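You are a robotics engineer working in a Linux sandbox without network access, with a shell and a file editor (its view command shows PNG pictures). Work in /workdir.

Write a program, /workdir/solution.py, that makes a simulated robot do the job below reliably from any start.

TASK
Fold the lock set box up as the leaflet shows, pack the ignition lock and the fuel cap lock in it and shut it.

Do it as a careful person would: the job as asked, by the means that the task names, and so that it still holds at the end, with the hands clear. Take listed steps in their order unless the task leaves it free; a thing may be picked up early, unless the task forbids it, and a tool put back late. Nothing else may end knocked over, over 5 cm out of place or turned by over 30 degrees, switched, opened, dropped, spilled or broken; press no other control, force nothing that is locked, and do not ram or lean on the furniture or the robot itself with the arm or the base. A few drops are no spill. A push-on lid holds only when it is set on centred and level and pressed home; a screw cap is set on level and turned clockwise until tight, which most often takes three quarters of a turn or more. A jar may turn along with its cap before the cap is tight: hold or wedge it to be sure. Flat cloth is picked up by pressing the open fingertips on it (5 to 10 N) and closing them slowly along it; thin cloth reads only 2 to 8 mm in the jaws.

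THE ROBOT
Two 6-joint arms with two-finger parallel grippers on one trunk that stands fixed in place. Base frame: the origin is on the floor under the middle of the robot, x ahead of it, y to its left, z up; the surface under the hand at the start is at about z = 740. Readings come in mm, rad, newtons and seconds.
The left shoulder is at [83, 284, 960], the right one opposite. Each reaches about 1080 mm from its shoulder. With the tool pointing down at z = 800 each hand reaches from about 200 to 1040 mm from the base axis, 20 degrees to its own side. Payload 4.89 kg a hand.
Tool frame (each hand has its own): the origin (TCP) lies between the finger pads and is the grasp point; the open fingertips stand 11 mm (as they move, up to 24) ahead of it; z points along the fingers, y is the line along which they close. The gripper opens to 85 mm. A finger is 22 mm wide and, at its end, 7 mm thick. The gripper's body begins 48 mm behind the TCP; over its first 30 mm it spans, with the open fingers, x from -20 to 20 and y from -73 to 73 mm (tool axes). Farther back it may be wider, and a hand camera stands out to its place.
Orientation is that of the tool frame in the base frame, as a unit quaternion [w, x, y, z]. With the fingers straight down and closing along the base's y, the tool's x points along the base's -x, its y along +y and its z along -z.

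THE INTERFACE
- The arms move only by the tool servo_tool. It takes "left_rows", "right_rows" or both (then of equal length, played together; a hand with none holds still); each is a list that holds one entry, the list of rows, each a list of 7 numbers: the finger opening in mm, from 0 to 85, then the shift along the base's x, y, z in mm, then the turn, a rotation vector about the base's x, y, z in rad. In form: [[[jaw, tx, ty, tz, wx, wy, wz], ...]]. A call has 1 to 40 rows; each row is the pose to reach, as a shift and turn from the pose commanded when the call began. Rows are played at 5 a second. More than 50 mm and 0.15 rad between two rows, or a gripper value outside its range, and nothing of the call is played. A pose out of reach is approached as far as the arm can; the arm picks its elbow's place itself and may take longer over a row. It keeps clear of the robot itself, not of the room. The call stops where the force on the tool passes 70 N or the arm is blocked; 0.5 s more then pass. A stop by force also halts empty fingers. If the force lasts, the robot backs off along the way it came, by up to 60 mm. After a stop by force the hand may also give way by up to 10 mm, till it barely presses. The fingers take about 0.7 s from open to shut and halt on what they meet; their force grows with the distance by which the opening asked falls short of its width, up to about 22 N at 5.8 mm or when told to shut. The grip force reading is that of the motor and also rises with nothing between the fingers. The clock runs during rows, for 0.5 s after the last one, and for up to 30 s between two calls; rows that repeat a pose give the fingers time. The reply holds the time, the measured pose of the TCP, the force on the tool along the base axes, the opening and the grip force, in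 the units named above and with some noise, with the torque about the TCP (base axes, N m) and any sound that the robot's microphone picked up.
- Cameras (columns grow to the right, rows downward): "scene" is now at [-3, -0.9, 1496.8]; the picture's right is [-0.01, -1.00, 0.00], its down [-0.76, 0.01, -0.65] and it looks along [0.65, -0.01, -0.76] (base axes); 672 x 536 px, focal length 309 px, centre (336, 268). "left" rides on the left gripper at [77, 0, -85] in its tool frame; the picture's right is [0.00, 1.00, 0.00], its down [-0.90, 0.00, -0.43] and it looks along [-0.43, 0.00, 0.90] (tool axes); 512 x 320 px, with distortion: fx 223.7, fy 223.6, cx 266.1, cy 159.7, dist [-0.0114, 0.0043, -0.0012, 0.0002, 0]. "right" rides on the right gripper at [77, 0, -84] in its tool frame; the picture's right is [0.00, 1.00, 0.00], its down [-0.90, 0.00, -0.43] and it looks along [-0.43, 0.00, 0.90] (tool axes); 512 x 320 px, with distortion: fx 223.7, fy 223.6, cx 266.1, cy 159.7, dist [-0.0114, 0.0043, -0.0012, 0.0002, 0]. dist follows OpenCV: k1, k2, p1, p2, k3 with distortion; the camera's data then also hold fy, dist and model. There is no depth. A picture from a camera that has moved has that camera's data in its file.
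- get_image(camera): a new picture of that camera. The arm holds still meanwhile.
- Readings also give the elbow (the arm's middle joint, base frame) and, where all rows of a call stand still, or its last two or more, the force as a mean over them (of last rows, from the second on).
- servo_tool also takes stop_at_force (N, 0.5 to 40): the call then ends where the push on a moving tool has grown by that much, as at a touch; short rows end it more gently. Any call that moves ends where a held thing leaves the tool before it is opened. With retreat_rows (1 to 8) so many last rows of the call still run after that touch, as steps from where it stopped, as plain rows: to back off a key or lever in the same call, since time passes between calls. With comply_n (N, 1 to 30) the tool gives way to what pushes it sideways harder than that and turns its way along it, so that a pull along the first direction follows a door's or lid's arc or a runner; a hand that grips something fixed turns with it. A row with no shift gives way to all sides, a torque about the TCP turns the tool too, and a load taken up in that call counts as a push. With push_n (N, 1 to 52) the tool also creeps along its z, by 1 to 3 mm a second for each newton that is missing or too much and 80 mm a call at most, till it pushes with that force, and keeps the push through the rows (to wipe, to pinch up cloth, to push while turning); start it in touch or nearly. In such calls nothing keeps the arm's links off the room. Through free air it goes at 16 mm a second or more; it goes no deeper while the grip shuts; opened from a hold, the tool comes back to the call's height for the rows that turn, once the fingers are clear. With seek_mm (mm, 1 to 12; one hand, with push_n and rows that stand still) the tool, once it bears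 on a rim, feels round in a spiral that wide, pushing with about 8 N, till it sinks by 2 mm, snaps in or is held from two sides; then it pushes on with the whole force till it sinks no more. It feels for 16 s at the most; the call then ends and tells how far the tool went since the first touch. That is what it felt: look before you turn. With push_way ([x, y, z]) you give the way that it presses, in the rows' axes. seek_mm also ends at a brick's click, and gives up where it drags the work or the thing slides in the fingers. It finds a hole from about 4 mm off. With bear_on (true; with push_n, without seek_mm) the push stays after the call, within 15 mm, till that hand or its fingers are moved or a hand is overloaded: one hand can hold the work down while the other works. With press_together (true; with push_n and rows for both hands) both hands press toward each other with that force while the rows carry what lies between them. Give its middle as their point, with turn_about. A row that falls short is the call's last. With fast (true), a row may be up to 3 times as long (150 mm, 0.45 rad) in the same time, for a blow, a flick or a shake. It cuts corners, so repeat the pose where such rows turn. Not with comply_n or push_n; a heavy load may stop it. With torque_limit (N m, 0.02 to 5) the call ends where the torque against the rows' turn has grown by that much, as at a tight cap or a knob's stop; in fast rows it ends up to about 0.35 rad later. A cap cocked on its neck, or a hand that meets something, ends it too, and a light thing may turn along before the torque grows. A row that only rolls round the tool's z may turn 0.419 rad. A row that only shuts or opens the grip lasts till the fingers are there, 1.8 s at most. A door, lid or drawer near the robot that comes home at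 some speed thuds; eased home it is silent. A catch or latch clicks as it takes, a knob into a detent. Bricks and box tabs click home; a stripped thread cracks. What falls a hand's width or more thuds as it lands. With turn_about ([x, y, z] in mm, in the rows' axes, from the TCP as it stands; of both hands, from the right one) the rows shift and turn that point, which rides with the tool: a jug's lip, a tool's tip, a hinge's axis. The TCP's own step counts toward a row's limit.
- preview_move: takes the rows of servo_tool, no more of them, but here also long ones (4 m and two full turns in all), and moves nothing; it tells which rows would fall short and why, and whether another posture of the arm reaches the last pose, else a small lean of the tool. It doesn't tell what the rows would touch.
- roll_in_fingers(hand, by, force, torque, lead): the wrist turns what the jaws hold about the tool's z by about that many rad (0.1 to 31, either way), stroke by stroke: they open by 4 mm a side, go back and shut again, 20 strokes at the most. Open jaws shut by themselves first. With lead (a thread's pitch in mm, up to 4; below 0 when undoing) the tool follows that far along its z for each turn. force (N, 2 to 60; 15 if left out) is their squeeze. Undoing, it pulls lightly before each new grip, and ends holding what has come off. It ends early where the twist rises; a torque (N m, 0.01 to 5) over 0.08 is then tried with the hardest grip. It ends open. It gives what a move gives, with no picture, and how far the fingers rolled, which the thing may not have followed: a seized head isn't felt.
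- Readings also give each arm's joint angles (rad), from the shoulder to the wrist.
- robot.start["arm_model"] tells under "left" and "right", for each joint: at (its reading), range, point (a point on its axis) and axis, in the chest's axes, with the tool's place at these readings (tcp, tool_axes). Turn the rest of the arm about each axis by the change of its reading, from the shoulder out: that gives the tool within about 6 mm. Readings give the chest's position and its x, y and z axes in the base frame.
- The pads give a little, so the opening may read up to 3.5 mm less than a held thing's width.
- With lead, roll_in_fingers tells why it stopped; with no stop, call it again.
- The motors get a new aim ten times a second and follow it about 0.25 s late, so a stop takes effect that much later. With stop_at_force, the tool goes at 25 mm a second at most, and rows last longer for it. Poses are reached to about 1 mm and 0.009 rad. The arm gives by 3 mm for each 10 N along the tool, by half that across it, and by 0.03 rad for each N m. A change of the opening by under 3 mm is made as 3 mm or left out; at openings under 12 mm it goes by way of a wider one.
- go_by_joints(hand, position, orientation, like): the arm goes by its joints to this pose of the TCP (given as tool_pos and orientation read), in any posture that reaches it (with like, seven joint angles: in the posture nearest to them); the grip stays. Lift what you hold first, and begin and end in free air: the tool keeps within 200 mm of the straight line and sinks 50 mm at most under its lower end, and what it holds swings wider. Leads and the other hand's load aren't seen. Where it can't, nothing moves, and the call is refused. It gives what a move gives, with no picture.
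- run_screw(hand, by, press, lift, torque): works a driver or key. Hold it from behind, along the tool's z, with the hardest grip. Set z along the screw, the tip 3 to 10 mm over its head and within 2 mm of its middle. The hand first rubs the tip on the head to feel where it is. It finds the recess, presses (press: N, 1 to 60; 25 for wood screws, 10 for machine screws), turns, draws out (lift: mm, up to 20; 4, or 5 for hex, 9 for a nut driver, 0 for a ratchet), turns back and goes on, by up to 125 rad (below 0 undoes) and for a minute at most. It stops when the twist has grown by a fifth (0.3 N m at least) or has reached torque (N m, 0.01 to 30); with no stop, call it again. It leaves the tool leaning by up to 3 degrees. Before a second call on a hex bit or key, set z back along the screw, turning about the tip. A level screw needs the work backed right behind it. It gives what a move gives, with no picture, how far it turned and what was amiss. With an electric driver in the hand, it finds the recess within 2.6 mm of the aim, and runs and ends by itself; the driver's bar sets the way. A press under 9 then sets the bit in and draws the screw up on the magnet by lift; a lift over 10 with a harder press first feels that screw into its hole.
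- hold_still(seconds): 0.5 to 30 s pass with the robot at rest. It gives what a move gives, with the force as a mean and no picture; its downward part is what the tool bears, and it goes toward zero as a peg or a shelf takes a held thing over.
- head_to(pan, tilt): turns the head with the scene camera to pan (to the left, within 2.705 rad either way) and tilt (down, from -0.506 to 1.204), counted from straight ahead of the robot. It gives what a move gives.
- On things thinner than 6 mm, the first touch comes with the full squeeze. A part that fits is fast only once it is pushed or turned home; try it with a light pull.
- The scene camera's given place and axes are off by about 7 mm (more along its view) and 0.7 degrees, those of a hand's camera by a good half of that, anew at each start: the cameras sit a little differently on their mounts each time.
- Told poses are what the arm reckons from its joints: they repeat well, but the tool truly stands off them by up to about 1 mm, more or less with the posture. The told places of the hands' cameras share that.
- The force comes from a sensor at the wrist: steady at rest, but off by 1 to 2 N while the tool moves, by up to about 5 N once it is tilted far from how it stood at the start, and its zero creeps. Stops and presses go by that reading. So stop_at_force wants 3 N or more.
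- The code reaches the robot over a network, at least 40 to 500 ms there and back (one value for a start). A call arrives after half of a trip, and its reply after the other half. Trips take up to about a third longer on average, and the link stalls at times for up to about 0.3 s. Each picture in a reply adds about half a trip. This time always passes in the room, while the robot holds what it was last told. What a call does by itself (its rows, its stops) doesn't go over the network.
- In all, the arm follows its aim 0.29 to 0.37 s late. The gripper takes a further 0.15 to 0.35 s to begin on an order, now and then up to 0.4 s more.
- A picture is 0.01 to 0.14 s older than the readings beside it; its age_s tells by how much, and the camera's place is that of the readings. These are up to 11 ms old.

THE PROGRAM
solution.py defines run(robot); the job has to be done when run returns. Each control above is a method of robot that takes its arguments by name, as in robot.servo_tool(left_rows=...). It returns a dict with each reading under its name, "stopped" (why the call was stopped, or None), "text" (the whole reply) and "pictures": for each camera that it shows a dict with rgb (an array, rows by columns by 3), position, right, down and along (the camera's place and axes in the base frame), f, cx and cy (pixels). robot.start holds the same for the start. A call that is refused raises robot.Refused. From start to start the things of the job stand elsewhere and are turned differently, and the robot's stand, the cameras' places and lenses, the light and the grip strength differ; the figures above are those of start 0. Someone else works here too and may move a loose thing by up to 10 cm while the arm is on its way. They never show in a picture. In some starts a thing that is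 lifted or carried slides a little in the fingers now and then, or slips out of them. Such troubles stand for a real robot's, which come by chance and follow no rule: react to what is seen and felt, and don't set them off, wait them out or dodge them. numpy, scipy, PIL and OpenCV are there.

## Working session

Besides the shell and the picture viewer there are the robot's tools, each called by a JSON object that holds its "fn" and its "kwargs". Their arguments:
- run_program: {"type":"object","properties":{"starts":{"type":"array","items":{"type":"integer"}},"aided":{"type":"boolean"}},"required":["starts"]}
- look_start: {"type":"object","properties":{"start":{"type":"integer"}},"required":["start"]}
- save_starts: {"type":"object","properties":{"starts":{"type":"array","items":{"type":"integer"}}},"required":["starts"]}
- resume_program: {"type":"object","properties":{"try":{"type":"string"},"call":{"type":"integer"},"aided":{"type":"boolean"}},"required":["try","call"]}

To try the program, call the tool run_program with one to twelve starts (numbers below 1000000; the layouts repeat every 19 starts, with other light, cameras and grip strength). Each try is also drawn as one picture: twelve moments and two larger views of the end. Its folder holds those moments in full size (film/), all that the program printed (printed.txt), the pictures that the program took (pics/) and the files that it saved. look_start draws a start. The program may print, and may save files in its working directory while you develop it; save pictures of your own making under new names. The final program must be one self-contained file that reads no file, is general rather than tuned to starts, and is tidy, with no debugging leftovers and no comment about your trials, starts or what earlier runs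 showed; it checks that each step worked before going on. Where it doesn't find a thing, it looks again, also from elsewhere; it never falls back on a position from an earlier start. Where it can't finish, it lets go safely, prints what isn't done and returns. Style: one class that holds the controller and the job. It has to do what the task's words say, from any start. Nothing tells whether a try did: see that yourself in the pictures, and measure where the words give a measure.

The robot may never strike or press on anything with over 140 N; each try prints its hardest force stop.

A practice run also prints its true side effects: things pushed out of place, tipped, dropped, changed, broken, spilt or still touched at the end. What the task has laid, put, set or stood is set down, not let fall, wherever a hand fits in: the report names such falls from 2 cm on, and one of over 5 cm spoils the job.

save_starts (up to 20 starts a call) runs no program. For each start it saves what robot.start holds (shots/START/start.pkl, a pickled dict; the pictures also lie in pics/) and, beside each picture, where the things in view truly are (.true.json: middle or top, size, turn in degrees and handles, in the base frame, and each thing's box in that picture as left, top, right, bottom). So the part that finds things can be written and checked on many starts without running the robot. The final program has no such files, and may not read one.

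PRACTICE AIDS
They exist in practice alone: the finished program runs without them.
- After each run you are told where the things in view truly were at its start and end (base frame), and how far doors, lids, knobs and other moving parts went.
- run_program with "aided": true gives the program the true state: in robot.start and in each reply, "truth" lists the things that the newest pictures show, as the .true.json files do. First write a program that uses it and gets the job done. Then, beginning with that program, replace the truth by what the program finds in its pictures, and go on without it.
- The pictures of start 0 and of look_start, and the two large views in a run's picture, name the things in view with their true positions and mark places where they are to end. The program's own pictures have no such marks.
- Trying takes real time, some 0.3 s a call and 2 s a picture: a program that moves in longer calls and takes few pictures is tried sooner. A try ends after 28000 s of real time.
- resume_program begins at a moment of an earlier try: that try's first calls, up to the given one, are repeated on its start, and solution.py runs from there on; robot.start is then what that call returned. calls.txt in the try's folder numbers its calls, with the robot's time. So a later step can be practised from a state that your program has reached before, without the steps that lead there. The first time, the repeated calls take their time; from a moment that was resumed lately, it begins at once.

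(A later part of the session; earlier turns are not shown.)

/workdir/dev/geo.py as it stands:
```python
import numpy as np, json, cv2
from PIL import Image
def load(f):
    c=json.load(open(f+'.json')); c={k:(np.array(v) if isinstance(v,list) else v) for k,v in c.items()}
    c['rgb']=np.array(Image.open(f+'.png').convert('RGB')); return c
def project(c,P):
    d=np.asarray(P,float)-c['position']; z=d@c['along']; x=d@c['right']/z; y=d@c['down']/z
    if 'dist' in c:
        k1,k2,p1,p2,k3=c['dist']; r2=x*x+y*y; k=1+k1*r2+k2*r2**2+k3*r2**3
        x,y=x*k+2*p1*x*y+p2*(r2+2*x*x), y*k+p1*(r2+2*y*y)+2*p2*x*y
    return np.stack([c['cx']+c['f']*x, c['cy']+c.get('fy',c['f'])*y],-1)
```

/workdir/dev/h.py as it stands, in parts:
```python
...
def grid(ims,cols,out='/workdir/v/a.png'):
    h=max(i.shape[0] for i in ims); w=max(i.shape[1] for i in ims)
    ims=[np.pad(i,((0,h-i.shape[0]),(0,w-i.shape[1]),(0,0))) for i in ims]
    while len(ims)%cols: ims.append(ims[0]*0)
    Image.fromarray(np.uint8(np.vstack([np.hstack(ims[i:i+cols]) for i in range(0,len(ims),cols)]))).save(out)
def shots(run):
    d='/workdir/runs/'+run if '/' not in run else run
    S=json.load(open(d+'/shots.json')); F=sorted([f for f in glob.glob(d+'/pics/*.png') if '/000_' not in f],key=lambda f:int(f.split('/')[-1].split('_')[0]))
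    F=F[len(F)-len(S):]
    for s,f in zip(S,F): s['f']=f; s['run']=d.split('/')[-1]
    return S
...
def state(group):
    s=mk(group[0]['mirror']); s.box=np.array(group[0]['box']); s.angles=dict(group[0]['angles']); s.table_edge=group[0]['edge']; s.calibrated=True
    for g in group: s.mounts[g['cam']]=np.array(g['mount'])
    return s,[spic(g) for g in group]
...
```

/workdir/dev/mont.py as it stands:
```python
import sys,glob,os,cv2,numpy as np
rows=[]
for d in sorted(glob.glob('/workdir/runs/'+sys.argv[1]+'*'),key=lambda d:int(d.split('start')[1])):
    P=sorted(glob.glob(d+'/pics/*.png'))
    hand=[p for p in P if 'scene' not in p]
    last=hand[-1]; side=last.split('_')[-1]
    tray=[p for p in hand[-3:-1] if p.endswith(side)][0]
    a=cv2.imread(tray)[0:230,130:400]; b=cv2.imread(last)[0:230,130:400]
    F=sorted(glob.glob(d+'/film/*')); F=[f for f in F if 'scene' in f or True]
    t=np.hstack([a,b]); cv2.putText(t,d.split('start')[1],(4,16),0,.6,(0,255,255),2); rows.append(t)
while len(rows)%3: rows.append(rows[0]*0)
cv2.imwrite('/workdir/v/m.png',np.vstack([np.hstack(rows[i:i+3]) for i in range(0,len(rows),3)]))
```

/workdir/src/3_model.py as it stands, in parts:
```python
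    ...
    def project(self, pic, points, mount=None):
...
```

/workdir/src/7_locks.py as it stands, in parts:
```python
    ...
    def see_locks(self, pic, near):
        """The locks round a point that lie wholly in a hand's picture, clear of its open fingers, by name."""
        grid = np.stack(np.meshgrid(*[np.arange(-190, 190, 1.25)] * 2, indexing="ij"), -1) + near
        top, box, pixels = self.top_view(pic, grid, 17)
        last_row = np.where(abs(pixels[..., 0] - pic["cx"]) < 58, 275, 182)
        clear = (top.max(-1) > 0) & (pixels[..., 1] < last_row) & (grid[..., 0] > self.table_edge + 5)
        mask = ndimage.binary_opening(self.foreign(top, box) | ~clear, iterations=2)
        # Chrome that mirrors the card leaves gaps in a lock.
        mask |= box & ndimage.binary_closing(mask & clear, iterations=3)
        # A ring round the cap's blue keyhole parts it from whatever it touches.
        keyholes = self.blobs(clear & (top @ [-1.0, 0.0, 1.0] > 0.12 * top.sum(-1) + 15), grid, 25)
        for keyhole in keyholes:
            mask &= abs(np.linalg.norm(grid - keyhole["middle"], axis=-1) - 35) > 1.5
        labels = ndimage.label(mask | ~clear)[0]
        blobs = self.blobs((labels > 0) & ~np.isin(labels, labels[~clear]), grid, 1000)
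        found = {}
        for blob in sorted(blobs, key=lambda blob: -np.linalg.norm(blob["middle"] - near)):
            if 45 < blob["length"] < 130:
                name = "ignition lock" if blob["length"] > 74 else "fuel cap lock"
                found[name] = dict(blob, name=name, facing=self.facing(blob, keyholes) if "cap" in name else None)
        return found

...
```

```bash
cd /workdir && python3 dev/mont.py 061 && cat dev/h.py | head -80; cat mk; tail -30 runs/062_start643427/log.txt | cut -c1-260
```

```text
import sys,glob,json,time,os; sys.path.insert(0,'/workdir/dev')
from geo import load
from PIL import Image
src=''.join(open(f).read() for f in sorted(glob.glob('/workdir/src/[0-9]*.py')))
exec(compile(src,'solution','exec'))
np.set_printoptions(precision=2,suppress=True,linewidth=200)
def mk(m=1):
    s=LockSetPacker.__new__(LockSetPacker); s.build_model(); s.mirror=m; s.angles={}; s.calibrated=False; s.gains={}; s.box=np.array([700.,0,0]); s.shoulders={'left':np.array([60,420.]),'right':np.array([60,-420.])}
    s.mounts={k:np.zeros(6) for k in('left','right','scene')}; return s
def pic(f):
    f=f[:-4] if f.endswith('.png') else f
    p=load(f); p['name']=f.split('_')[-1]; return p
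def draw(s,p,pose,names=None,k=2,angles=None):
    im=cv2.resize(p['rgb'],None,fx=k,fy=k,interpolation=cv2.INTER_CUBIC); fr=s.panel_frames(pose,s.angles if angles is None else angles)
    P,_=s.edge_points(fr,s.camera_frame(p)[1],names or list(s.panels))
    for q in s.project(p,P): cv2.circle(im,tuple(np.int32((q+.5)*k-.5+.5)),1,(255,0,0),-1)
    return im
def grid(ims,cols,out='/workdir/v/a.png'):
    h=max(i.shape[0] for i in ims); w=max(i.shape[1] for i in ims)
    ims=[np.pad(i,((0,h-i.shape[0]),(0,w-i.shape[1]),(0,0))) for i in ims]
    while len(ims)%cols: ims.append(ims[0]*0)
    Image.fromarray(np.uint8(np.vstack([np.hstack(ims[i:i+cols]) for i in range(0,len(ims),cols)]))).save(out)
def shots(run):
    d='/workdir/runs/'+run if '/' not in run else run
    S=json.load(open(d+'/shots.json')); F=sorted([f for f in glob.glob(d+'/pics/*.png') if '/000_' not in f],key=lambda f:int(f.split('/')[-1].split('_')[0]))
    F=F[len(F)-len(S):]
    for s,f in zip(S,F): s['f']=f; s['run']=d.split('/')[-1]
    return S
def spic(s):
    p=pic(s['f']); p['position']=p['position']-Z*s['rise']; return p
NAMES={'F':'front','T':'rim','I':'inner','B':'back','Lid':'lid','Fl':'flap'}
def true_angles(sh):
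    m=sh['mirror']; A={}
    for k,v in sh['ang'].items():
        if k in NAMES: A[NAMES[k]]=v
        else: A[{'s':'side','f':'front ear','b':'back ear','w':'wing'}[k[1]]+('+' if (k[0]=='R')==(m>0) else '-')]=v
    return A
def state(group):
    s=mk(group[0]['mirror']); s.box=np.array(group[0]['box']); s.angles=dict(group[0]['angles']); s.table_edge=group[0]['edge']; s.calibrated=True
    for g in group: s.mounts[g['cam']]=np.array(g['mount'])
    return s,[spic(g) for g in group]
def groups(run,where='inspect'):
    S=[s for s in shots(run) if where in s['where']]; G=[]
    for s in S:
        if G and s['n']==G[-1][-1]['n']+1: G[-1].append(s)
        else: G.append([s])
    return G
def err(s,pose,true):
    d=(np.array(true)-pose)[:2]@s.box_axes(pose)[0][:2,:2]; return np.array([*d,wrap(true[2]-pose[2])])
def drawmatch(s,p,pose,names,window=5,k=3):
    im=cv2.resize(p['rgb'],None,fx=k,fy=k,interpolation=cv2.INTER_CUBIC); fr=s.panel_frames(pose,s.angles)
    P,_=s.edge_points(fr,s.camera_frame(p)[1],names); f,px,n,c=s.match_outline(p,fr,names,window)
    for q in s.project(p,P)[f]: cv2.circle(im,tuple(np.int32((q+.5)*k)),1,(255,0,0),-1)
    for q in px: cv2.circle(im,tuple(np.int32((q+.5)*k)),1,(0,0,255),-1)
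    return im
#!/bin/bash
cd /workdir; if [ "$1" = final ]; then cat src/[0-9]*.py > solution.py; else cat src/[0-9]*.py dev/devlog.py $1 > solution.py; fi; python3 -m py_compile solution.py && wc -l solution.py
355 stand_aside:265<look_round box(0.2,0.7,0.1) 
356 look_round:563<find_lock box(0.2,0.7,0.1) 
357 look_round:564<find_lock PIC scene box(0.2,0.7,0.1) ign[682 66 760] fue[758 66 759]
   # map_table None [{'mid': [684.0, 56.8], 'len': 100.48, 'bre': 49.66, 'hea': -39.63}, {'mid': [766.9, 68.6], 'len': 52.0, 'bre': 46.46, 'hea': 7.79}] 540.0
358 stand_aside:265<look_down box(0.2,0.7,0.1) 
359 look_from:279<look_down box(0.4,0.7,-0.0) F=89 I=90 Lb=84 Ls=89 Lw=96 Rb=85 Rf=90 Rs=89 Rw=97 T=89
360 look_from:280<look_down PIC left box(0.4,0.7,-0.0) F=89 I=90 Lb=84 Ls=89 Lw=96 Rb=85 Rf=90 Rs=89 Rw=97 T=89 ign[682 66 760] fue[758 66 759]
   # see_locks {'fue': {'mid': [759.0, 65.8], 'len': 52.58, 'bre': 52.09, 'hea': 59.0, 'fac': None}}  
361 grasp:1088<knock F[47.1 2.3 71. ]f[0 0 0]w85 box(0.4,0.7,-0.0) F=89 I=90 Lb=84 Ls=89 Lw=96 Rb=85 Rf=90 Rs=89 Rw=97 T=89 ign[682 66 760] fue[758 66 759]
362 grasp:1089<knock PIC left box(0.4,0.7,-0.0) F=89 I=90 Lb=84 Ls=89 Lw=96 Rb=85 Rf=90 Rs=89 Rw=97 T=89 ign[682 66 760] fue[758 66 759]
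   # see_locks {'fue': {'mid': [764.7, 65.8], 'len': 56.64, 'bre': 54.07, 'hea': 6.35, 'fac': None}}  
363 grasp:1092<knock F[47. 2.3 65.8]f[0 0 0]w70 box(0.4,0.7,-0.0) F=89 I=90 Lb=84 Ls=89 Lw=96 Rb=85 Rf=90 Rs=89 Rw=97 T=89 ign[682 66 760] fue[758 66 759]
364 grasp:1093<knock F[47.1 2.3 12.2]f[0 0 0]w70 box(0.4,0.7,-0.0) F=89 I=90 Lb=84 Ls=89 Lw=96 Rb=85 Rf=90 Rs=89 Rw=97 T=89 ign[682 66 760] fue[758 66 759]
365 grasp:1094<knock F[47. 2.3 7.7]f[0 0 0]w56 box(0.4,0.7,-0.0) F=89 I=90 Lb=84 Ls=89 Lw=96 Rb=85 Rf=90 Rs=89 Rw=97 T=89 ign[682 66 760] fue[758 66 759]
366 grasp:1095<knock F[47. 2.3 7.7]f[0 0 0]w56 box(0.4,0.7,-0.0) F=89 I=90 Lb=84 Ls=89 Lw=96 Rb=85 Rf=90 Rs=89 Rw=97 T=89 ign[682 66 760] fue[758 66 759]
367 carry:1110<knock F[111.3 -244.2 23.8]f[0 1 -2]w56 box(0.4,0.8,0.0) F=89 I=90 Lb=84 Ls=89 Lw=96 Rb=85 Rf=90 Rs=89 T=89
368 knock:1429 F[111. -244.3 99.6]f[0 0 -2]w56 box(0.4,0.7,0.1) F=89 I=90 Lb=84 Ls=89 Lw=96 Rb=85 Rf=90 Rs=89 T=89
369 knock:1432 F[111.2 -244.3 99.8]f[0 0 -2]w56 box(0.4,0.7,0.1) F=89 I=90 Lb=84 Ls=89 Lw=96 Rb=85 Rf=90 Rs=89 T=89
370 knock:1435 F[111. -244.2 99.6]f[0 0 -3]w56 box(0.4,0.8,0.0) F=89 I=90 Lb=84 Ls=89 Lw=96 Rb=85 Rf=90 Rs=89 T=89 | left hand out of reach, approached as far as the arm can: row 9 (row 9: the arm would meet the robot's body; short by 1.0 mm and 0.087 rad)
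371 knock:1435 F[110.4 -244. 49.2]f[1 -1 -3]w56 box(0.4,0.8,0.0) F=89 I=90 Lb=84 Ls=89 Lw=96 Rb=85 Rf=90 Rs=89 T=89
372 release:257<knock F[211.4 -300.2 55.8]f[10 0 -10]w76 box(62.2,-18.2,-2.2) F=89 I=86 Lb=84 Ls=89 Rb=84 Rf=90 Rs=91 T=93 STOP stopped in row 1 (left hand): the force on the tool passed its limit at 262 N (the readings are from after the
##### 1 ERR a move was stopped: stopped in row 1 (left hand): the force on the tool passed its limit at 262 N (the readings are from after the stop); the commanded pose is now the measured one
373 stand_aside:265<withdraw F[224.2 -301.1 55.6]f[-1 -1 1]w82 box(73.8,-15.8,-2.1)t4 B=-2 F=89 I=85 Lb=84 Ls=90 Rb=84 Rf=90 Rs=91 T=95 STOP stopped in row 1 (left hand): the force on the tool passed its limit at 81 N (the readings are from after the | left ha
##### ep=48)
    ~~~~~~~~~^^^^^^^^^^^^^^^^^^^^^^^^^^^^^^^^^^^^^^^^^^^^^^^^^^^^^^^^^^^^^^^^^^^^^^^^^^^^^^^^^^^^^^^^
  File "solution.py", line 229, in move
    raise RuntimeError("a move was stopped: " + stopped)
RuntimeError: a move was stopped: stopped in row 1 (left hand): the force on the tool passed its limit at 81 N (the readings are from after the stop); the commanded pose is now the measured one

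374 stand_aside:265<withdraw F[227.5 -297.5 58.5]f[2 0 -8]w82 box(76.6,-16.6,-1.4) F=90 I=86 Lb=84 Ls=90 Rb=84 Rf=90 Rs=91 T=95 STOP stopped in row 2 (left hand): the arm was blocked (forearm on something outside); the commanded pose is now th
```

View /workdir/v/m.png

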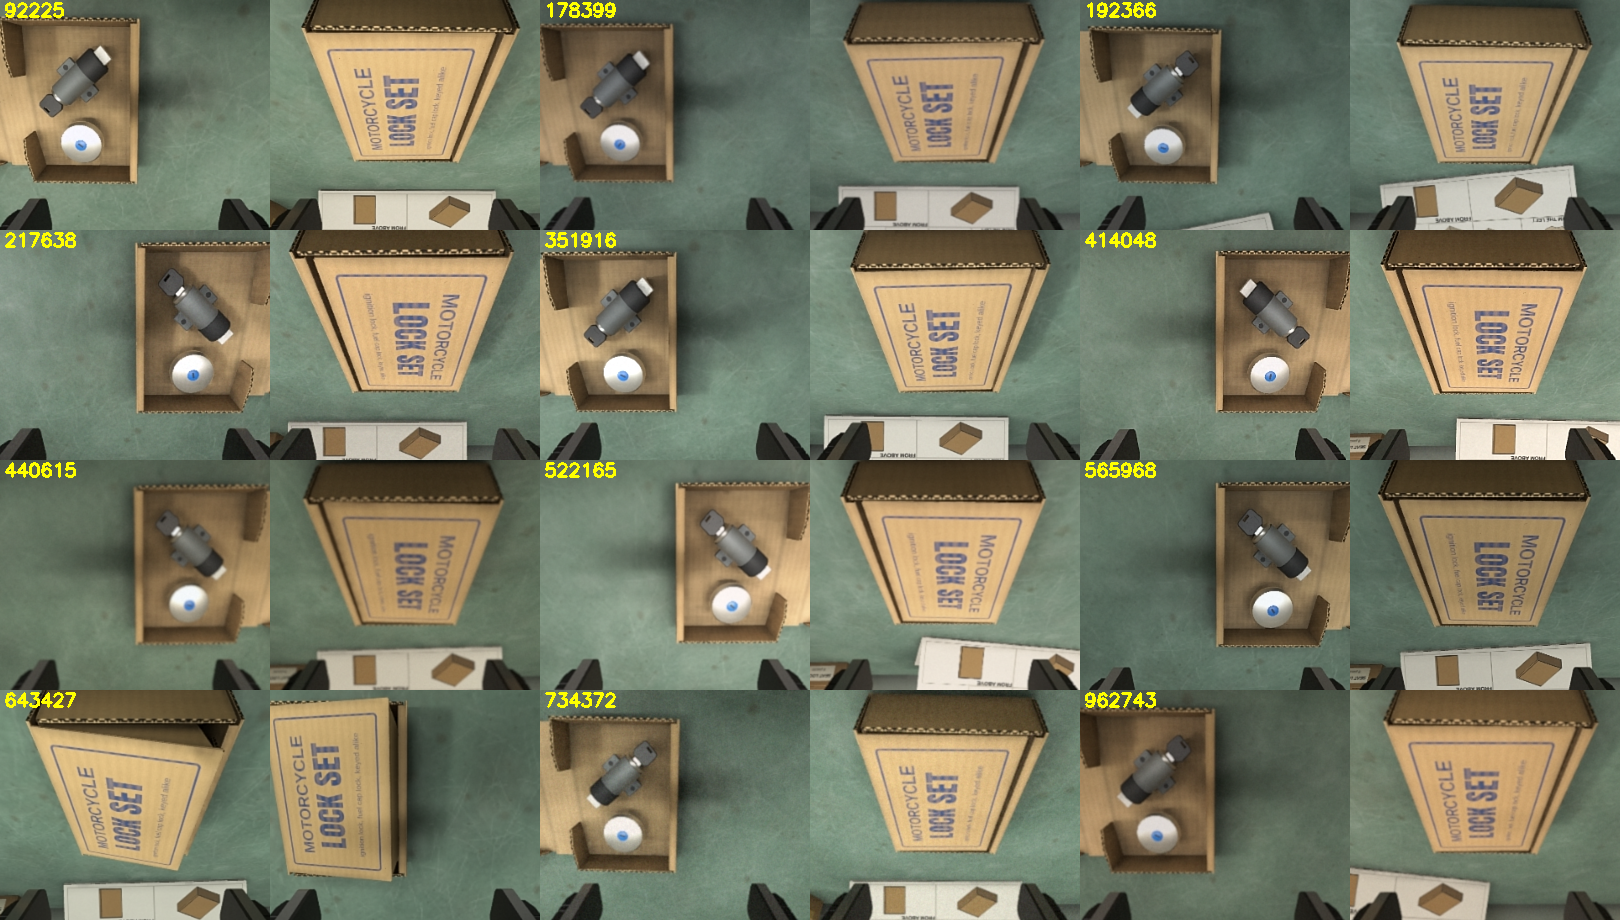

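```bash
cd /workdir && cat dev/devlog.py; cat src/5_place.py | head -130
```

```text
# ---- development only
import json, sys, traceback
np.set_printoptions(precision=1,suppress=True,linewidth=200)
LOG=open('log.txt','w')
def log(*a): print(*a,file=LOG); LOG.flush()
SHORT={'left side':'Ls','right side':'Rs','left front ear':'Lf','right front ear':'Rf','left back ear':'Lb','right back ear':'Rb','front wall':'F','wall top':'T','inner wall':'I','back wall':'B','lid':'Lid','left lid wing':'Lw','right lid wing':'Rw','lid flap':'Fl'}
REF={'left side':(-91.5,0),'right side':(91.5,0),'front wall':(0,-69.1),'back wall':(0,69.1),'lid':(0,117),'lid flap':(0,245.2),'left lid wing':(-86.9,181.3),'right lid wing':(86.9,181.3),'wall top':(0,-117)}
class Dev(LockSetPacker):
    n=0; truth={}; shots=[]
    def true_box(s):
        t=s.truth; b=t.get('lock set box')
        if not b: return None
        now=lambda k: abs(t.get('lock set box '+k,{}).get('now',9))<1
        A=[(0,0)];Q=[b['centre'][:2]]
        for k,v in REF.items():
            if 'lock set box '+k not in t or (k=='wall top' and not now('front wall')) or ('lid' in k and not now('back wall')) or ('lid ' in k and not now('lid')): continue
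            A.append(v);Q.append(t['lock set box '+k]['pivot'][:2])
        A=np.array(A,float)@[1,1j];Q=np.array(Q)@[1,1j]
        a=np.angle(np.sum((Q-Q.mean())*np.conj(A-A.mean()))) if len(A)>2 else np.radians(b['yaw'])
        c=Q.mean()-A.mean()*np.exp(1j*a); return np.array([c.real,c.imag,np.degrees(a)])
    def call(s,name,**kw):
        r=LockSetPacker.call(s,name,**kw); s.n+=1
        if r.get('truth'): s.truth={t['name']:t for t in r['truth']}
        f=sys._getframe(1); st=[]
        while f:
            if f.f_code.co_name not in('call','go','move','shift','<listcomp>','<lambda>','run','wait','both','wrapped','picture') and f.f_globals is globals(): st.append(f'{f.f_code.co_name}:{f.f_lineno}' if not st else f.f_code.co_name)
            f=f.f_back
        o=f"{s.n} {'<'.join(st[:2])}"
        tb=s.true_box(); ang={SHORT[k[13:]]:v['now'] for k,v in s.truth.items() if 'now' in v}
        if name=='get_image':
            o+=' PIC '+kw['camera']
            s.shots.append(dict(n=s.n,cam=kw['camera'],where=st,box=list(s.box),true=None if tb is None else list(tb),ang=ang,angles=dict(s.angles),mirror=s.mirror,mount=list(s.mounts[kw['camera']]),rise=s.rise.get(kw['camera'],0),edge=s.table_edge,locks={k:v for k,v in s.truth.items() if k in LOCKS},tool=None if kw['camera']=='scene' else [np.array(x).tolist() for x in s.measured(kw['camera'])]))
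            json.dump(s.shots,open('shots.json','w'))
        elif name!='head_to':
            for h,l in((s.lid_hand,'L'),(s.front_hand,'F')):
                if s.tip(h)[2]<125: o+=f" {l}{s.tip(h).round(1)}f{s.force(h).round(0).astype(int)}w{s.opening(h):.0f}"
        if tb is not None:
            d=(tb-s.box)[:2]@s.box_axes(s.box)[0][:2,:2]; o+=f" box({d[0]:.1f},{d[1]:.1f},{wrap(tb[2]-s.box[2]):.1f})"+(f"t{s.truth['lock set box']['tilt']}" if s.truth['lock set box']['tilt'] else '')
        o+=' '+' '.join(f"{k}={v:.0f}" for k,v in sorted(ang.items()) if abs(v)>.7)
        for h in HANDS:
            if name=='get_image' and np.linalg.norm(s.measured(h)[0]-s.aim[h][0])>3: o+=f' DRIFT {h} {s.measured(h)[0]-s.aim[h][0]}'
        if name=='get_image' or 'transfer' in st or 'grasp' in ''.join(st): o+=''.join(f" {k[:3]}{np.round(v['centre']).astype(int)}" for k,v in s.truth.items() if k in LOCKS)
        if r.get('stopped'): o+=' STOP '+r['stopped'][:110]
        for l in r['text'].split('\n'):
            if any(w in l for w in('heard','short')): o+=' | '+l[:150]
        log(re.sub(r'\[ +','[',re.sub(r' +',' ',o))); return r
def _wrap(name):
    fn=getattr(LockSetPacker,name)
    def wrapped(s,*a,**k):
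        r=fn(s,*a,**k)
        def short(x):
            if isinstance(x,dict): return {k[:3]:short(v) for k,v in x.items() if k not in('points','name')} if 'rgb' not in x else 'pic'
            if isinstance(x,(list,tuple)): return [short(v) for v in (x if len(x)<8 else x[-1:])]
            if isinstance(x,np.ndarray): return x.round(1).tolist() if x.size<7 else '.'
            return round(float(x),2) if isinstance(x,(float,np.floating)) else x
        log('   #',name,short(r), a[1] if name in('measure_angle','flute_angle') else short(s.loose) if name=='map_table' else short(s.rise) if name=='feel_table' else short(s.mounts) if name=='calibrate' else '',s.table_edge if name=='map_table' else ''); return r
    setattr(Dev,name,wrapped)
for _n in ('fit_box','plan_slide','see_locks','lid_is_down','map_table','feel_table','calibrate','pry','measure_angle','flute_angle','in_hand','lid_state','locks_inside'):
    if hasattr(LockSetPacker,_n): _wrap(_n)
def run(robot):
    d=Dev(robot)
    try: d.run()
    except Exception: log(traceback.format_exc()); print(traceback.format_exc()[-600:])
    log('time',d.reply['time'])
    if robot.start.get('truth'): d.picture('scene')

    # ------------------------------------------------------------------ laying the blank out for folding

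    def feel_table(self):
        """Touches a free spot of the table with each hand, which tells at what height it reads there."""
        room = np.minimum(self.floor_room, MAP[..., 0] - self.table_edge)
        for blob in self.loose:
            room = np.minimum(room, np.linalg.norm(MAP - blob["middle"], axis=-1) - 55)
        for hand in HANDS:
            wanted = [self.table_edge + 120, np.sign(self.shoulders[hand][1]) * 250]
            spot = MAP.reshape(-1, 2)[np.argmax(np.minimum(room, 70) * 10 - np.linalg.norm(MAP - wanted, axis=-1))]

            def over(height):
                return np.array([*spot, TABLE_Z + height + finger_length(0)]), FINGERS_DOWN, 0

            self.go(hand, over(130), over(50), over(50))
            if not self.go(hand, over(-12), step=3, stop_at_force=5) and abs(self.tip(hand)[2]) < 10:
                self.rise[hand] += self.tip(hand)[2]
                self.aim[hand] = self.measured(hand)[:2] + (0,)
            self.go(hand, over(50))
            self.stand_aside(hand)

    def choose_way_round(self):
        self.mirror = 1 if abs(wrap(self.box[2])) <= 90 else -1
        self.lid_hand, self.front_hand = HANDS[::self.mirror]

    def laid_out(self):
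        """Whether the box lies where both hands reach all of it and the table bears it."""
        x, y, yaw = self.box
        return (abs(x - self.table_edge - 171) < 9 and -135 < y * self.mirror < 5
                and abs(wrap(yaw - 90 * (1 - self.mirror))) < 4)

    def in_base(self, points, box):
        axes, origin = self.box_axes(box)
        return np.asarray(points, float)[..., :2] @ axes[:2, :2].T + origin[:2]

    def slide_path(self, goal, bulge):
        """Places of the blank on its way to the goal, swerving toward the robot by `bulge`."""
        swing = wrap(goal[2] - self.box[2])
        start, end = self.in_base((0, 55), self.box), self.in_base((0, 55), goal)
        path = []
        for t in np.linspace(0, 1, 8 + int((np.linalg.norm(end - start) + 4 * abs(swing) + 2 * bulge) / 12)):
            yaw = self.box[2] + swing * t
            middle = start + (end - start) * t - [bulge * sin(180 * t), 0]
            path.append(np.array([*(middle - self.in_base((0, 55), (0, 0, yaw))), yaw]))
        return path

    def room_beside(self, path, fingers=()):
        """For each cell of the map, how far it is from the blank's way and from the work area at its end."""
        taken = np.zeros(MAP.shape[:2], np.uint8)
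        outline = np.vstack([panel[3] for panel in self.panels.values()]
                            + [np.add(finger, corner) for finger in fingers for corner in ((12, 12), (-12, -12))])
        for shape in [self.in_base(outline, box) for box in path] + [self.in_base(WORK_AREA, path[-1])]:
            cv2.fillConvexPoly(taken, cv2.convexHull(np.int32((shape - MAP[0, 0])[:, ::-1] / MAP_CELL + 0.5)), 1)
        return cv2.distanceTransform(1 - taken, cv2.DIST_L2, 5) * MAP_CELL

    def plan_slide(self):
        """Chooses the goal, the path and the grip, and lists the loose things that are in the way."""
        outline = np.vstack([self.edges[name][0] for name in self.panels])
        plans = []
        for side, bulge, grip in itertools.product((-65, -45, -85, -25, -105), (0, 30, 70), BLANK_GRIPS):
            goal = np.array([self.table_edge + 171, side * self.mirror, 90 * (1 - self.mirror)])
            path = self.slide_path(goal, bulge)
            fingers = [np.add(point, np.multiply(normal, 16)) for point, normal in grip]
            tracks = np.array([self.in_base(fingers, box) for box in path])
            hands = HANDS if np.mean(tracks[:, 0, 1] - tracks[:, 1, 1]) > 0 else HANDS[::-1]
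            gaps = np.array([self.on_map(self.clearance, self.in_base(outline, box)).min() for box in path])
            reach = np.linalg.norm(tracks - [self.shoulders[hand] for hand in hands], axis=-1).max()
            work = max(np.linalg.norm(self.in_base(point, goal) - self.shoulders[hand])
                       for hand, point in ((self.front_hand, (159, -25)), (self.lid_hand, (135, 90))))
            room = self.room_beside(path, fingers)
            blocking = [blob for blob in self.loose if self.on_map(room, blob["middle"]) < blob["length"] / 2 + 20]
            cramped = (max(min(gaps[0], 20) - gaps.min(), 0) + max(35 - self.on_map(self.clearance, tracks).min(), 0)
                       + max(self.table_edge + 15 - tracks[..., 0].min(), 0))
            cost = (20 * cramped + max(reach - UPRIGHT_REACH, 0) + 10 * max(work - UPRIGHT_REACH, 0)
                    + 30 * len(blocking) + 0.3 * abs(side + 65) + 0.2 * bulge + 10 * BLANK_GRIPS.index(grip))
            plans.append((cost, path, dict(zip(hands, grip)), blocking, room))
        return min(plans, key=lambda plan: plan[0])[1:]

    def slide_blank(self, path, grip):
        """Pinches the flat blank between the sides of both hands' fingertips and slides it along the path."""
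        axes = self.box_axes(path[len(path) // 2])[0]

        def poses(box, gap, height):
            for hand, (point, normal) in grip.items():
                way = 1 if (axes @ [*normal, 0])[0] < 0 else -1
                matrix = tool(np.degrees(np.arctan2(way * normal[1], way * normal[0])))
                place = (*np.add(point, np.multiply(normal, gap)), height)
                own = self.box_axes(box)[0]
                lean = own.T @ self.reach_lean(hand, self.at(place, matrix, box=box)[0] + 11 * own @ [*normal, 0]) @ own
                yield self.at(place, lean @ matrix, edge=(-11 * way, 0, 0), box=box)

        def both(stations, **options):
            self.move(dict(zip(grip, zip(*[poses(*station) for station in stations]))), **options)

        both([(path[0], 10, 140), (path[0], 10, 60), (path[0], 10, 60)])
        pose, agreement = self.fit_box([self.picture(hand) for hand in grip], self.box, self.flat_panels())
        if agreement > 0.3 and np.linalg.norm((pose - self.box) * [1, 1, 4]) < 15:
            both([(path[0], 10, 12)])
            both([(path[0], 10, -0.7), (path[0], -1.5, -0.7)], step=4)
            if max(self.tip(hand)[2] for hand in grip) < 1.5:
                both([(box, -1.5, -0.7) for box in path])
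                self.box = path[-1]
            both([(self.box, 8, -0.7), (self.box, 8, 10)], step=4)
        both([(self.box, 10, 140)])

    def lay_out_blank(self):
        """Slides the blank to the middle of the table, square to the robot, and clears the room round it."""
        self.locate_box()
        self.feel_table()
        for _ in range(12):
            self.choose_way_round()
            if self.laid_out():
                path, grip, room = None, None, self.room_beside([self.box])
                blocking = [blob for blob in self.loose if self.on_map(room, blob["middle"]) < blob["length"] / 2 + 12]
            else:
                path, grip, blocking, room = self.plan_slide()
            if blocking:
                self.park(blocking[0], room)
            elif path:
                self.slide_blank(path, grip)
            elif self.calibrated or (self.calibrate() and self.laid_out()):
                return
            self.locate_box()
        raise RuntimeError("the blank could not be laid out for folding")
```

```bash
cd /workdir && sed -n '/^44[0-9] /,/##### 2/p' runs/062_start177160/log.txt | cut -c1-230 | sed -E 's/ F=.*T=[0-9]+//' | grep -v stand_aside | head -90
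```

```text
440 look_from:280<look_at_box PIC right box(-0.3,-0.7,-0.1) ign[581 79 760] fue[634 66 767]
   # fit_box [[612.6, 84.1, -180.3], 0.9]  
441 look_from:279<look_at_box box(-0.2,-1.0,-0.1)
442 look_from:280<look_at_box PIC left box(-0.2,-1.0,-0.1) ign[581 79 760] fue[634 66 767]
443 look_from:280<look_at_box PIC right box(-0.2,-1.0,-0.1) ign[581 79 760] fue[634 66 767]
   # fit_box [[612.6, 84.3, -180.2], 0.9]  
   # see_locks {'ign': {'mid': [574.9, 84.1], 'len': 107.31, 'bre': 46.41, 'hea': -66.83, 'fac': None}}  
   # see_locks {'ign': {'mid': [577.3, 83.8], 'len': 90.69, 'bre': 47.81, 'hea': -58.89, 'fac': None}}  
445 look_round:563<find_lock box(-0.6,-0.7,0.2) 
446 look_round:564<find_lock PIC scene box(-0.6,-0.7,0.2) ign[581 79 760] fue[634 66 767]
   # map_table None [{'mid': [608.8, 68.9], 'len': 133.88, 'bre': 65.89, 'hea': -21.34}] 444.0
448 look_from:279<look_down box(-0.2,-0.8,-0.2)
449 look_from:280<look_down PIC left box(-0.2,-0.8,-0.2) ign[581 79 760] fue[634 66 767]
   # see_locks {'ign': {'mid': [577.7, 82.0], 'len': 98.2, 'bre': 47.44, 'hea': -60.43, 'fac': None}}  
450 grasp:1088<pack_locks F[-35.5 2. 74.1]f[0 0 0]w85 box(-0.2,-0.8,-0.2) ign[581 79 760] fue[634 66 767]
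451 grasp:1089<pack_locks PIC left box(-0.2,-0.8,-0.2) ign[581 79 760] fue[634 66 767]
   # see_locks {'ign': {'mid': [582.4, 75.7], 'len': 105.8, 'bre': 46.98, 'hea': -55.29, 'fac': None}}  
452 grasp:1092<pack_locks F[-35.6 2. 63.2]f[0 0 0]w44 box(-0.2,-0.8,-0.2) ign[581 79 760] fue[634 66 767]
453 grasp:1093<pack_locks F[-35.3 2.3 10.1]f[-1 0 1]w44 box(-0.2,-0.8,-0.2) ign[581 79 760] fue[634 66 767]
454 grasp:1094<pack_locks F[-34.4 2.3 10.4]f[0 0 5]w30 box(-0.2,-0.8,-0.2) ign[580 78 760] fue[634 66 767]
455 grasp:1095<pack_locks F[-34.4 2.3 10.4]f[1 0 6]w30 box(-0.2,-0.8,-0.2) ign[580 78 760] fue[634 66 767]
456 carry:1110<transfer F[-30.7 3.3 73.8]f[0 0 -3]w30 box(-0.2,-0.8,-0.2) ign[584 77 823] fue[634 66 767]
457 lower:1116<transfer F[-30.2 3.4 10.4]f[0 0 -2]w30 box(-0.2,-0.8,-0.2) ign[585 78 760] fue[636 71 767] STOP stopped in row 18 (left hand): the force on the tool changed b
458 release:257<transfer F[-30.2 3.4 11.8]f[0 0 -1]w41 box(-0.2,-0.8,-0.2) ign[585 78 760] fue[636 71 767]
459 release:258<transfer F[-30.7 3.1 109.8]f[0 0 -1]w41 box(-0.2,-0.8,-0.2) ign[585 78 760] fue[636 71 767]
460 transfer:1136<pack_locks F[-30.7 3.1 109.6]f[0 0 -1]w41 box(-0.2,-0.8,-0.2)
461 look_from:279<look_at_box box(-0.2,-0.8,-0.2)
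462 look_from:280<look_at_box PIC left box(-0.2,-0.8,-0.2) ign[585 78 760] fue[636 71 767]
463 look_from:280<look_at_box PIC right box(-0.2,-0.8,-0.2) ign[585 78 760] fue[636 71 767]
   # fit_box [[612.5, 84.4, -180.2], 0.9]  
   # see_locks {'ign': {'mid': [573.0, 93.8], 'len': 79.35, 'bre': 43.23, 'hea': -69.39, 'fac': None}, 'fue': {'mid': [629.4, 76.8], 'len': 64.25, 'bre': 47.72, 'hea': 35.19, 'fac': None}}  
   # see_locks {'ign': {'mid': [575.9, 88.2], 'len': 75.64, 'bre': 48.15, 'hea': -53.11, 'fac': None}, 'fue': {'mid': [617.0, 54.2], 'len': 46.03, 'bre': 41.68, 'hea': 81.75, 'fac': 351.75}}  
465 look_round:563<find_lock box(-0.5,-0.6,0.2) 
466 look_round:564<find_lock PIC scene box(-0.5,-0.6,0.2) ign[585 78 760] fue[636 71 767]
   # map_table None [{'mid': [611.3, 70.5], 'len': 132.17, 'bre': 62.62, 'hea': -16.7}] 444.0
468 look_from:279<look_down box(-0.1,-0.7,-0.2)
469 look_from:280<look_down PIC left box(-0.1,-0.7,-0.2) ign[585 78 760] fue[636 71 767]
   # see_locks {'ign': {'mid': [574.7, 90.9], 'len': 77.18, 'bre': 46.16, 'hea': -58.69, 'fac': None}, 'fue': {'mid': [624.2, 68.3], 'len': 64.81, 'bre': 46.28, 'hea': 27.0, 'fac': 297.0}}  
470 grasp:1088<pack_locks F[11.4 15.5 70.8]f[0 0 0]w85 box(-0.1,-0.7,-0.2) ign[585 78 760] fue[636 71 767]
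471 grasp:1089<pack_locks PIC left box(-0.1,-0.7,-0.2) ign[585 78 760] fue[636 71 767]
   # see_locks {'fue': {'mid': [608.5, 68.3], 'len': 54.64, 'bre': 39.6, 'hea': 106.52, 'fac': 16.52}}  
472 grasp:1092<pack_locks F[11.4 15.5 65.6]f[0 0 0]w70 box(-0.1,-0.7,-0.2) ign[585 78 760] fue[636 71 767]
473 grasp:1093<pack_locks F[11.1 16.4 30.8]f[0 2 0]w71 box(-0.1,-0.7,-0.2) ign[585 78 760] fue[635 72 767] STOP stopped in row 10 (left hand): the force on the tool changed 
474 grasp:1098<pack_locks F[11.2 16.2 31.1]f[0 1 -1]w70 box(-0.1,-0.7,-0.2) ign[585 78 760] fue[635 72 767]
475 grasp:1099<pack_locks F[11.8 15.4 118.7]f[0 0 -1]w70 box(-0.1,-0.7,-0.2) ign[585 78 760] fue[636 71 767]
476 look_from:279<look_at_box box(-0.1,-0.8,-0.2)
477 look_from:280<look_at_box PIC left box(-0.1,-0.7,-0.2) ign[585 78 760] fue[636 71 767]
478 look_from:280<look_at_box PIC right box(-0.1,-0.7,-0.2) ign[585 78 760] fue[636 71 767]
   # fit_box [[612.7, 84.3, -180.2], 0.93]  
   # see_locks {'ign': {'mid': [573.4, 94.7], 'len': 79.37, 'bre': 43.25, 'hea': -69.8, 'fac': None}, 'fue': {'mid': [629.6, 77.0], 'len': 64.72, 'bre': 47.83, 'hea': 34.54, 'fac': None}}  
   # see_locks {'ign': {'mid': [577.1, 88.5], 'len': 76.26, 'bre': 48.06, 'hea': -52.36, 'fac': None}, 'fue': {'mid': [628.8, 60.6], 'len': 64.62, 'bre': 41.68, 'hea': 17.14, 'fac': 287.14}}  
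480 look_round:563<find_lock box(-0.7,-0.7,0.2) 
481 look_round:564<find_lock PIC scene box(-0.7,-0.7,0.2) ign[585 78 760] fue[636 71 767]
   # map_table None [{'mid': [611.7, 71.5], 'len': 132.05, 'bre': 62.48, 'hea': -16.51}] 444.0
483 look_from:279<look_down box(-0.3,-0.8,-0.1)
484 look_from:280<look_down PIC left box(-0.3,-0.8,-0.1) ign[585 78 760] fue[636 71 767]
   # see_locks {'ign': {'mid': [575.5, 92.4], 'len': 76.02, 'bre': 46.78, 'hea': -57.79, 'fac': None}, 'fue': {'mid': [624.2, 67.9], 'len': 63.86, 'bre': 47.91, 'hea': 23.63, 'fac': None}}  
485 grasp:1088<pack_locks F[12. 15.7 70.8]f[0 0 -1]w85 box(-0.3,-0.8,-0.1) ign[585 78 760] fue[636 71 767]
486 grasp:1089<pack_locks PIC left box(-0.3,-0.8,-0.1) ign[585 78 760] fue[636 71 767]
   # see_locks {'ign': {'mid': [576.7, 86.4], 'len': 84.72, 'bre': 46.2, 'hea': -57.9, 'fac': None}, 'fue': {'mid': [635.1, 64.4], 'len': 64.86, 'bre': 44.12, 'hea': 15.99, 'fac': 285.99}}  
487 grasp:1092<pack_locks F[11.9 15.8 65.7]f[0 -1 0]w70 box(-0.3,-0.8,-0.1) ign[585 78 760] fue[636 71 767]
488 grasp:1093<pack_locks F[12.5 15.9 12. ]f[-1 0 -1]w70 box(-0.3,-0.8,-0.1) ign[585 78 760] fue[636 71 767]
489 grasp:1094<pack_locks F[12.7 16.2 7.9]f[-1 0 1]w52 box(-0.3,-0.8,-0.1) ign[581 84 760] fue[639 69 767]
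490 grasp:1095<pack_locks F[12.7 16.2 7.9]f[-1 0 2]w52 box(-0.3,-0.8,-0.1) ign[581 84 760] fue[639 69 767]
491 carry:1110<transfer F[47.6 1.1 73.1]f[0 0 -2]w52 box(-0.3,-0.8,-0.1) ign[580 85 760] fue[675 84 832]
492 lower:1116<transfer F[48.2 1.5 7.9]f[0 0 0]w52 box(-0.3,-0.8,-0.1) ign[580 85 760] fue[675 84 767] STOP stopped in row 18 (left hand): the force on the tool changed by a
493 release:257<transfer F[47.7 1.3 10.4]f[0 0 -1]w62 box(-0.3,-0.8,-0.1) ign[580 85 760] fue[675 84 767]
494 release:258<transfer F[47.1 1.3 110.4]f[0 0 0]w62 box(-0.3,-0.8,-0.1) ign[580 85 760] fue[675 84 767]
495 transfer:1136<pack_locks F[47.1 1.3 110.1]f[0 0 -1]w62 box(-0.3,-0.8,-0.1)
496 look_from:279<look_at_box box(-0.3,-0.8,-0.1)
497 look_from:280<look_at_box PIC left box(-0.3,-0.8,-0.1) ign[580 85 760] fue[675 84 767]
498 look_from:280<look_at_box PIC right box(-0.3,-1.0,-0.1) ign[580 85 760] fue[675 84 767]
   # fit_box [[612.8, 84.5, -180.2], 0.91]  
   # see_locks {'fue': {'mid': [681.4, 93.9], 'len': 50.5, 'bre': 45.07, 'hea': -47.13, 'fac': 222.87}, 'ign': {'mid': [572.9, 87.6], 'len': 106.27, 'bre': 47.39, 'hea': -55.33, 'fac': None}}  
   # see_locks {'ign': {'mid': [579.6, 84.4], 'len': 102.73, 'bre': 47.38, 'hea': -49.74, 'fac': None}}  
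##### 2 fue tray True call 440 + 58 ([634, 66, 767], 'tilt', 61, 'top', 60.0) -> ok [([580, 85, 760], 'tilt', 0, 'top', 37.0), ([675, 84, 767], 'tilt', 60, 'top', 65.0)]
```

```bash
cd /workdir && cat > dev/t13.py <<'E'
from h import *
import sys
ims=[]
for run in ['062_start177160','062_start414048','062_start643427']:
    last=None
    for sh in shots(run):
        if sh['cam']=='scene': continue
        t=sh['locks'].get('fuel cap lock')
        if not t or t['tilt'] in (0,): continue
        s,(p,)=state([sh]); q=s.project(p,np.array([t['centre']]))[0]
        if not(45<q[0]<467 and 45<q[1]<275): continue
        key=(tuple(np.round(np.array(t['centre'])/4)),tuple(np.round(p['position']/25)))
        if key in globals().setdefault('K',set()): continue
        K.add(key)
        x,y=np.int32(q); im=cv2.resize(p['rgb'][y-45:y+45,x-45:x+45],None,fx=2.2,fy=2.2,interpolation=cv2.INTER_CUBIC).copy()
        cv2.putText(im,f"{run[-6:]} {sh['n']} t{t['tilt']}",(2,14),0,.45,(255,255,0),1); ims.append(im)
print(len(ims)); grid(ims[:40],8)
E
cd dev && python3 t13.py
```

```text
48
```

View /workdir/v/a.png

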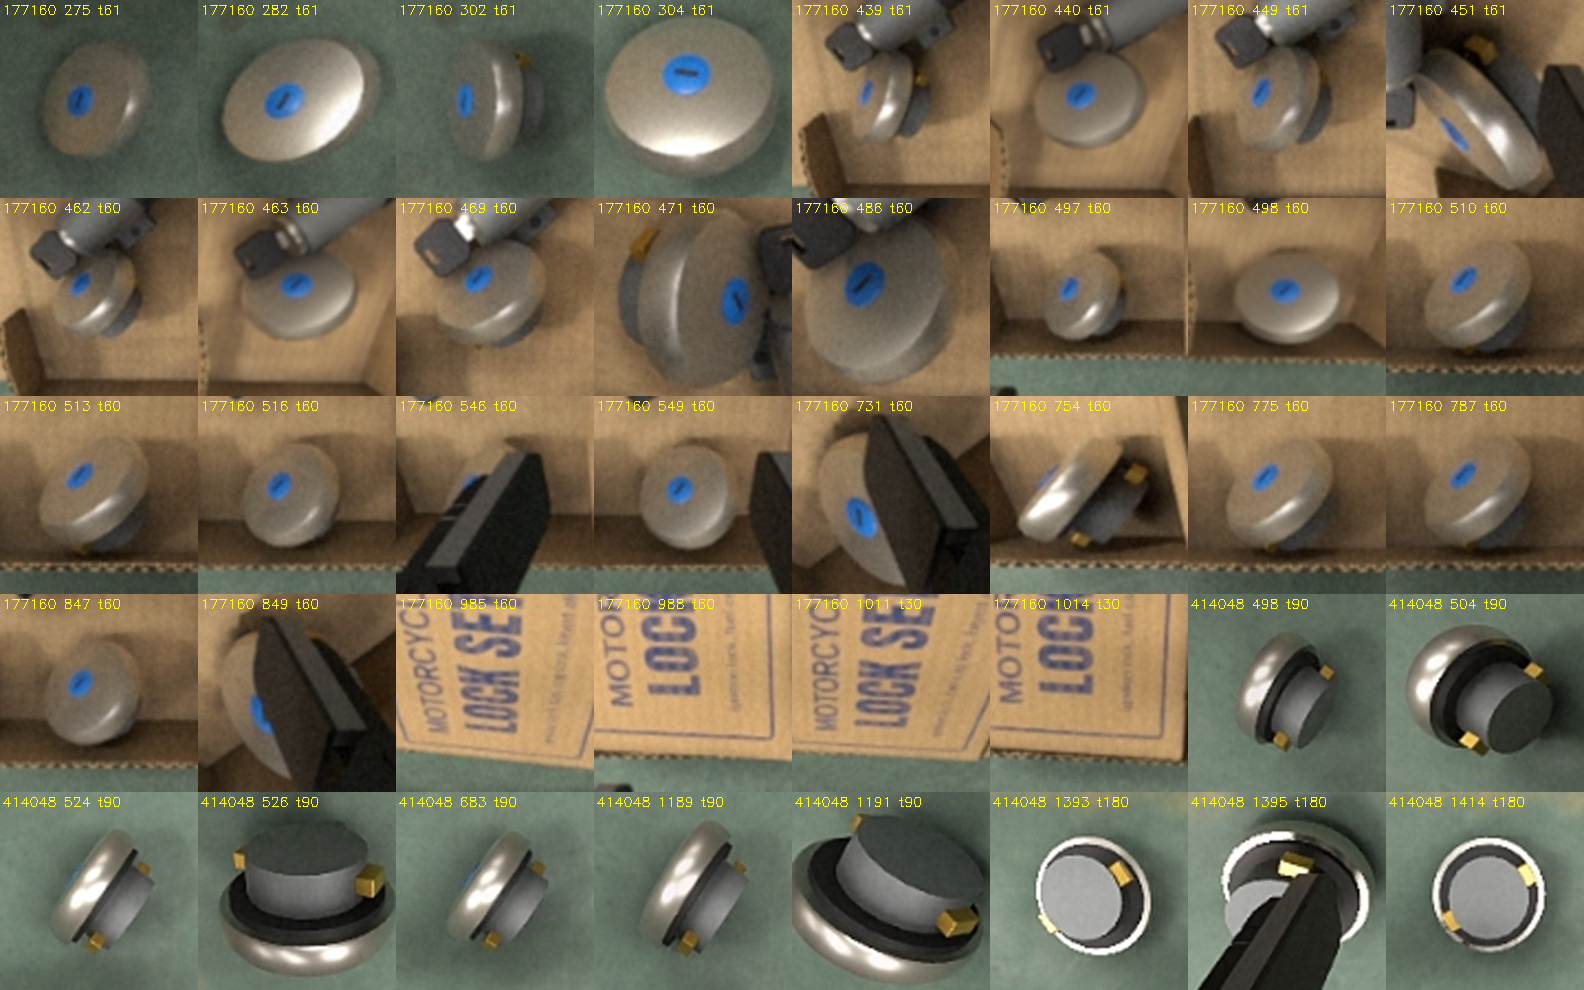

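```bash
cd /workdir && for r in $(ls runs | cut -d_ -f1 | sort -u | tail -26); do n=$(ls -d runs/${r}_* | wc -l); echo "$r n=$n $(grep -H slipped runs/${r}_*/printed.txt 2>/dev/null | sed -E 's/runs\/[0-9]+_start//; s/\/printed.txt:The//; s/ lock has.*//' | tr '\n' ';')"; done; grep -n "left the tool" runs/061_start643427/calls.txt | cut -c1-300; head -c 1500 runs/061_start643427/calls.txt; ls runs/061_start643427 runs/061_start643427/pics | tr '\n' ' '
```

```text
037 n=1 
038 n=1 
039 n=1 
040 n=1 
041 n=1 
042 n=1 
043 n=1 
044 n=1 
045 n=1 
046 n=1 
047 n=1 
048 n=1 
049 n=10 
050 n=12 285011 ignition;475015 ignition;783446 fuel cap;
051 n=12 848528 ignition;98130 ignition;
052 n=3 110230 fuel cap;
053 n=5 225836 ignition;225836 ignition;
054 n=12 274472 ignition;
055 n=1 
056 n=12 708772 ignition;708772 fuel cap;708772 fuel cap;901460 ignition;901460 fuel cap;901460 fuel cap;
057 n=1 
058 n=2 
059 n=12 412510 fuel cap;784558 ignition;784558 fuel cap;
060 n=1 307555 ignition;
061 n=12 565968 ignition;643427 fuel cap;643427 fuel cap;734372 ignition;
062 n=3 
1 2.7 s servo_tool
2 3.9 s head_to
3 4.0 s get_image
4 9.1 s servo_tool
5 9.2 s get_image
6 9.3 s get_image
7 12.3 s servo_tool
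8 16.7 s servo_tool
9 17.8 s servo_tool
10 20.6 s servo_tool
11 23.3 s servo_tool
12 27.8 s servo_tool
13 28.9 s servo_tool
14 31.8 s servo_tool
15 33.1 s servo_tool
16 37.3 s servo_tool
17 37.4 s get_image
18 39.9 s servo_tool
19 40.0 s get_image
20 41.6 s servo_tool
21 44.5 s servo_tool
22 46.6 s servo_tool
23 47.8 s hold_still
24 50.9 s servo_tool
25 52.9 s servo_tool
26 54.2 s servo_tool
27 55.6 s servo_tool
28 56.5 s servo_tool
29 59.4 s servo_tool
30 60.5 s head_to
31 60.6 s get_image
32 65.6 s servo_tool
33 65.7 s get_image
34 65.8 s get_image
35 69.9 s servo_tool
36 70.0 s get_image
37 70.1 s get_image
38 71.3 s servo_tool
39 73.5 s servo_tool
40 78.5 s servo_tool
41 80.4 s servo_tool
42 82.0 s servo_tool
43 85.6 s servo_tool
44 86.7 s head_to
45 86.8 s get_image
46 91.3 s servo_tool
47 91.4 s get_image
48 91.6 s get_image
49 94.8 s servo_tool
50 98.5 s servo_tool
51 102.2 s servo_tool
52 102.3 s get_image
53 106.1 s servo_tool
54 106.2 s get_image
55 110.0 s servo_tool
56 110.1 s get_image
57 113.5 s servo_tool
58 117.4 s servo_tool
59 121.1 s servo_tool
60 121.2 s get_image
61 125.1 s servo_tool
62 125.2 s get_image
63 129.0 s servo_tool
64 129.2 s get_image
65 132.8 s servo_tool
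66 136.8 s servo_tool
67 136.9 s get_image
68 137.1 s get_image
69 138.7 s servo_tool
70 140.8 s servo_tool
71 142.8 s servo_tool
72 143.8 s servo_tool
73 146.5 s runs/061_start643427: calls.txt film film.png pics printed.txt solution.py  runs/061_start643427/pics: 000_left.json 000_left.png 000_right.json 000_right.png 000_scene.json 000_scene.png 003_scene.json 003_scene.png 006_left.json 006_left.png 007_right.json 007_right.png 022_right.json 022_right.png 024_right.json 024_right.png 039_scene.json 039_scene.png 041_left.json 041_left.png 043_right.json 043_right.png 045_left.json 045_left.png 046_right.json 046_right.png 057_scene.json 057_scene.png 059_left.json 059_left.png 060_right.json 060_right.png 066_left.json 066_left.png 068_left.json 068_left.png 071_left.json 071_left.png 076_right.json 076_right.png 079_right.json 079_right.png 081_right.json 081_right.png 085_left.json 085_left.png 086_right.json 086_right.png 119_left.json 119_left.png 120_right.json 120_right.png 139_left.json 139_left.png 140_right.json 140_right.png 159_left.json 159_left.png 160_right.json 160_right.png 209_left.json 209_left.png 210_right.json 210_right.png 249_left.json 249_left.png 250_right.json 250_right.png 252_left.json 252_left.png 253_right.json 253_right.png 256_scene.json 256_scene.png 259_right.json 259_right.png 261_right.json 261_right.png 273_left.json 273_left.png 274_right.json 274_right.png 277_scene.json 277_scene.png 280_left.json 280_left.png 282_left.json 282_left.png 290_left.json 290_left.png 291_right.json 291_right.png 294_scene.json 294_scene.png 297_left.json 297_left.png 299_left.json 299_left.png 307_left.json 307_left.png 308_right.json 308_right.png 311_scene.json 311_scene.png 314_left.json 314_left.png 316_left.json 316_left.png 327_left.json 327_left.png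 328_right.json 328_right.png 363_left.json 363_left.png 366_left.json 366_left.png 
```

```bash
cd /workdir/dev && python3 - <<'E'
from h import *
d='/workdir/runs/061_start643427/pics/'
grid([np.array(Image.open(d+n+'.png').convert('RGB')) for n in '280_left 290_left 291_right 297_left 307_left 308_right 314_left 316_left 327_left 328_right 363_left 366_left'.split()],3)
E
cat ../runs/061_start643427/printed.txt | cut -c1-400
```

```text
The fuel cap lock has slipped out of the fingers and has to be picked up again.
The fuel cap lock has slipped out of the fingers and has to be picked up again.
Stopped because a move was stopped: stopped in row 6 (left hand): the force on the tool passed its limit at 78 N (the readings are from after the stop); the commanded pose is now the measured one. Not done: shutting the lid.
```

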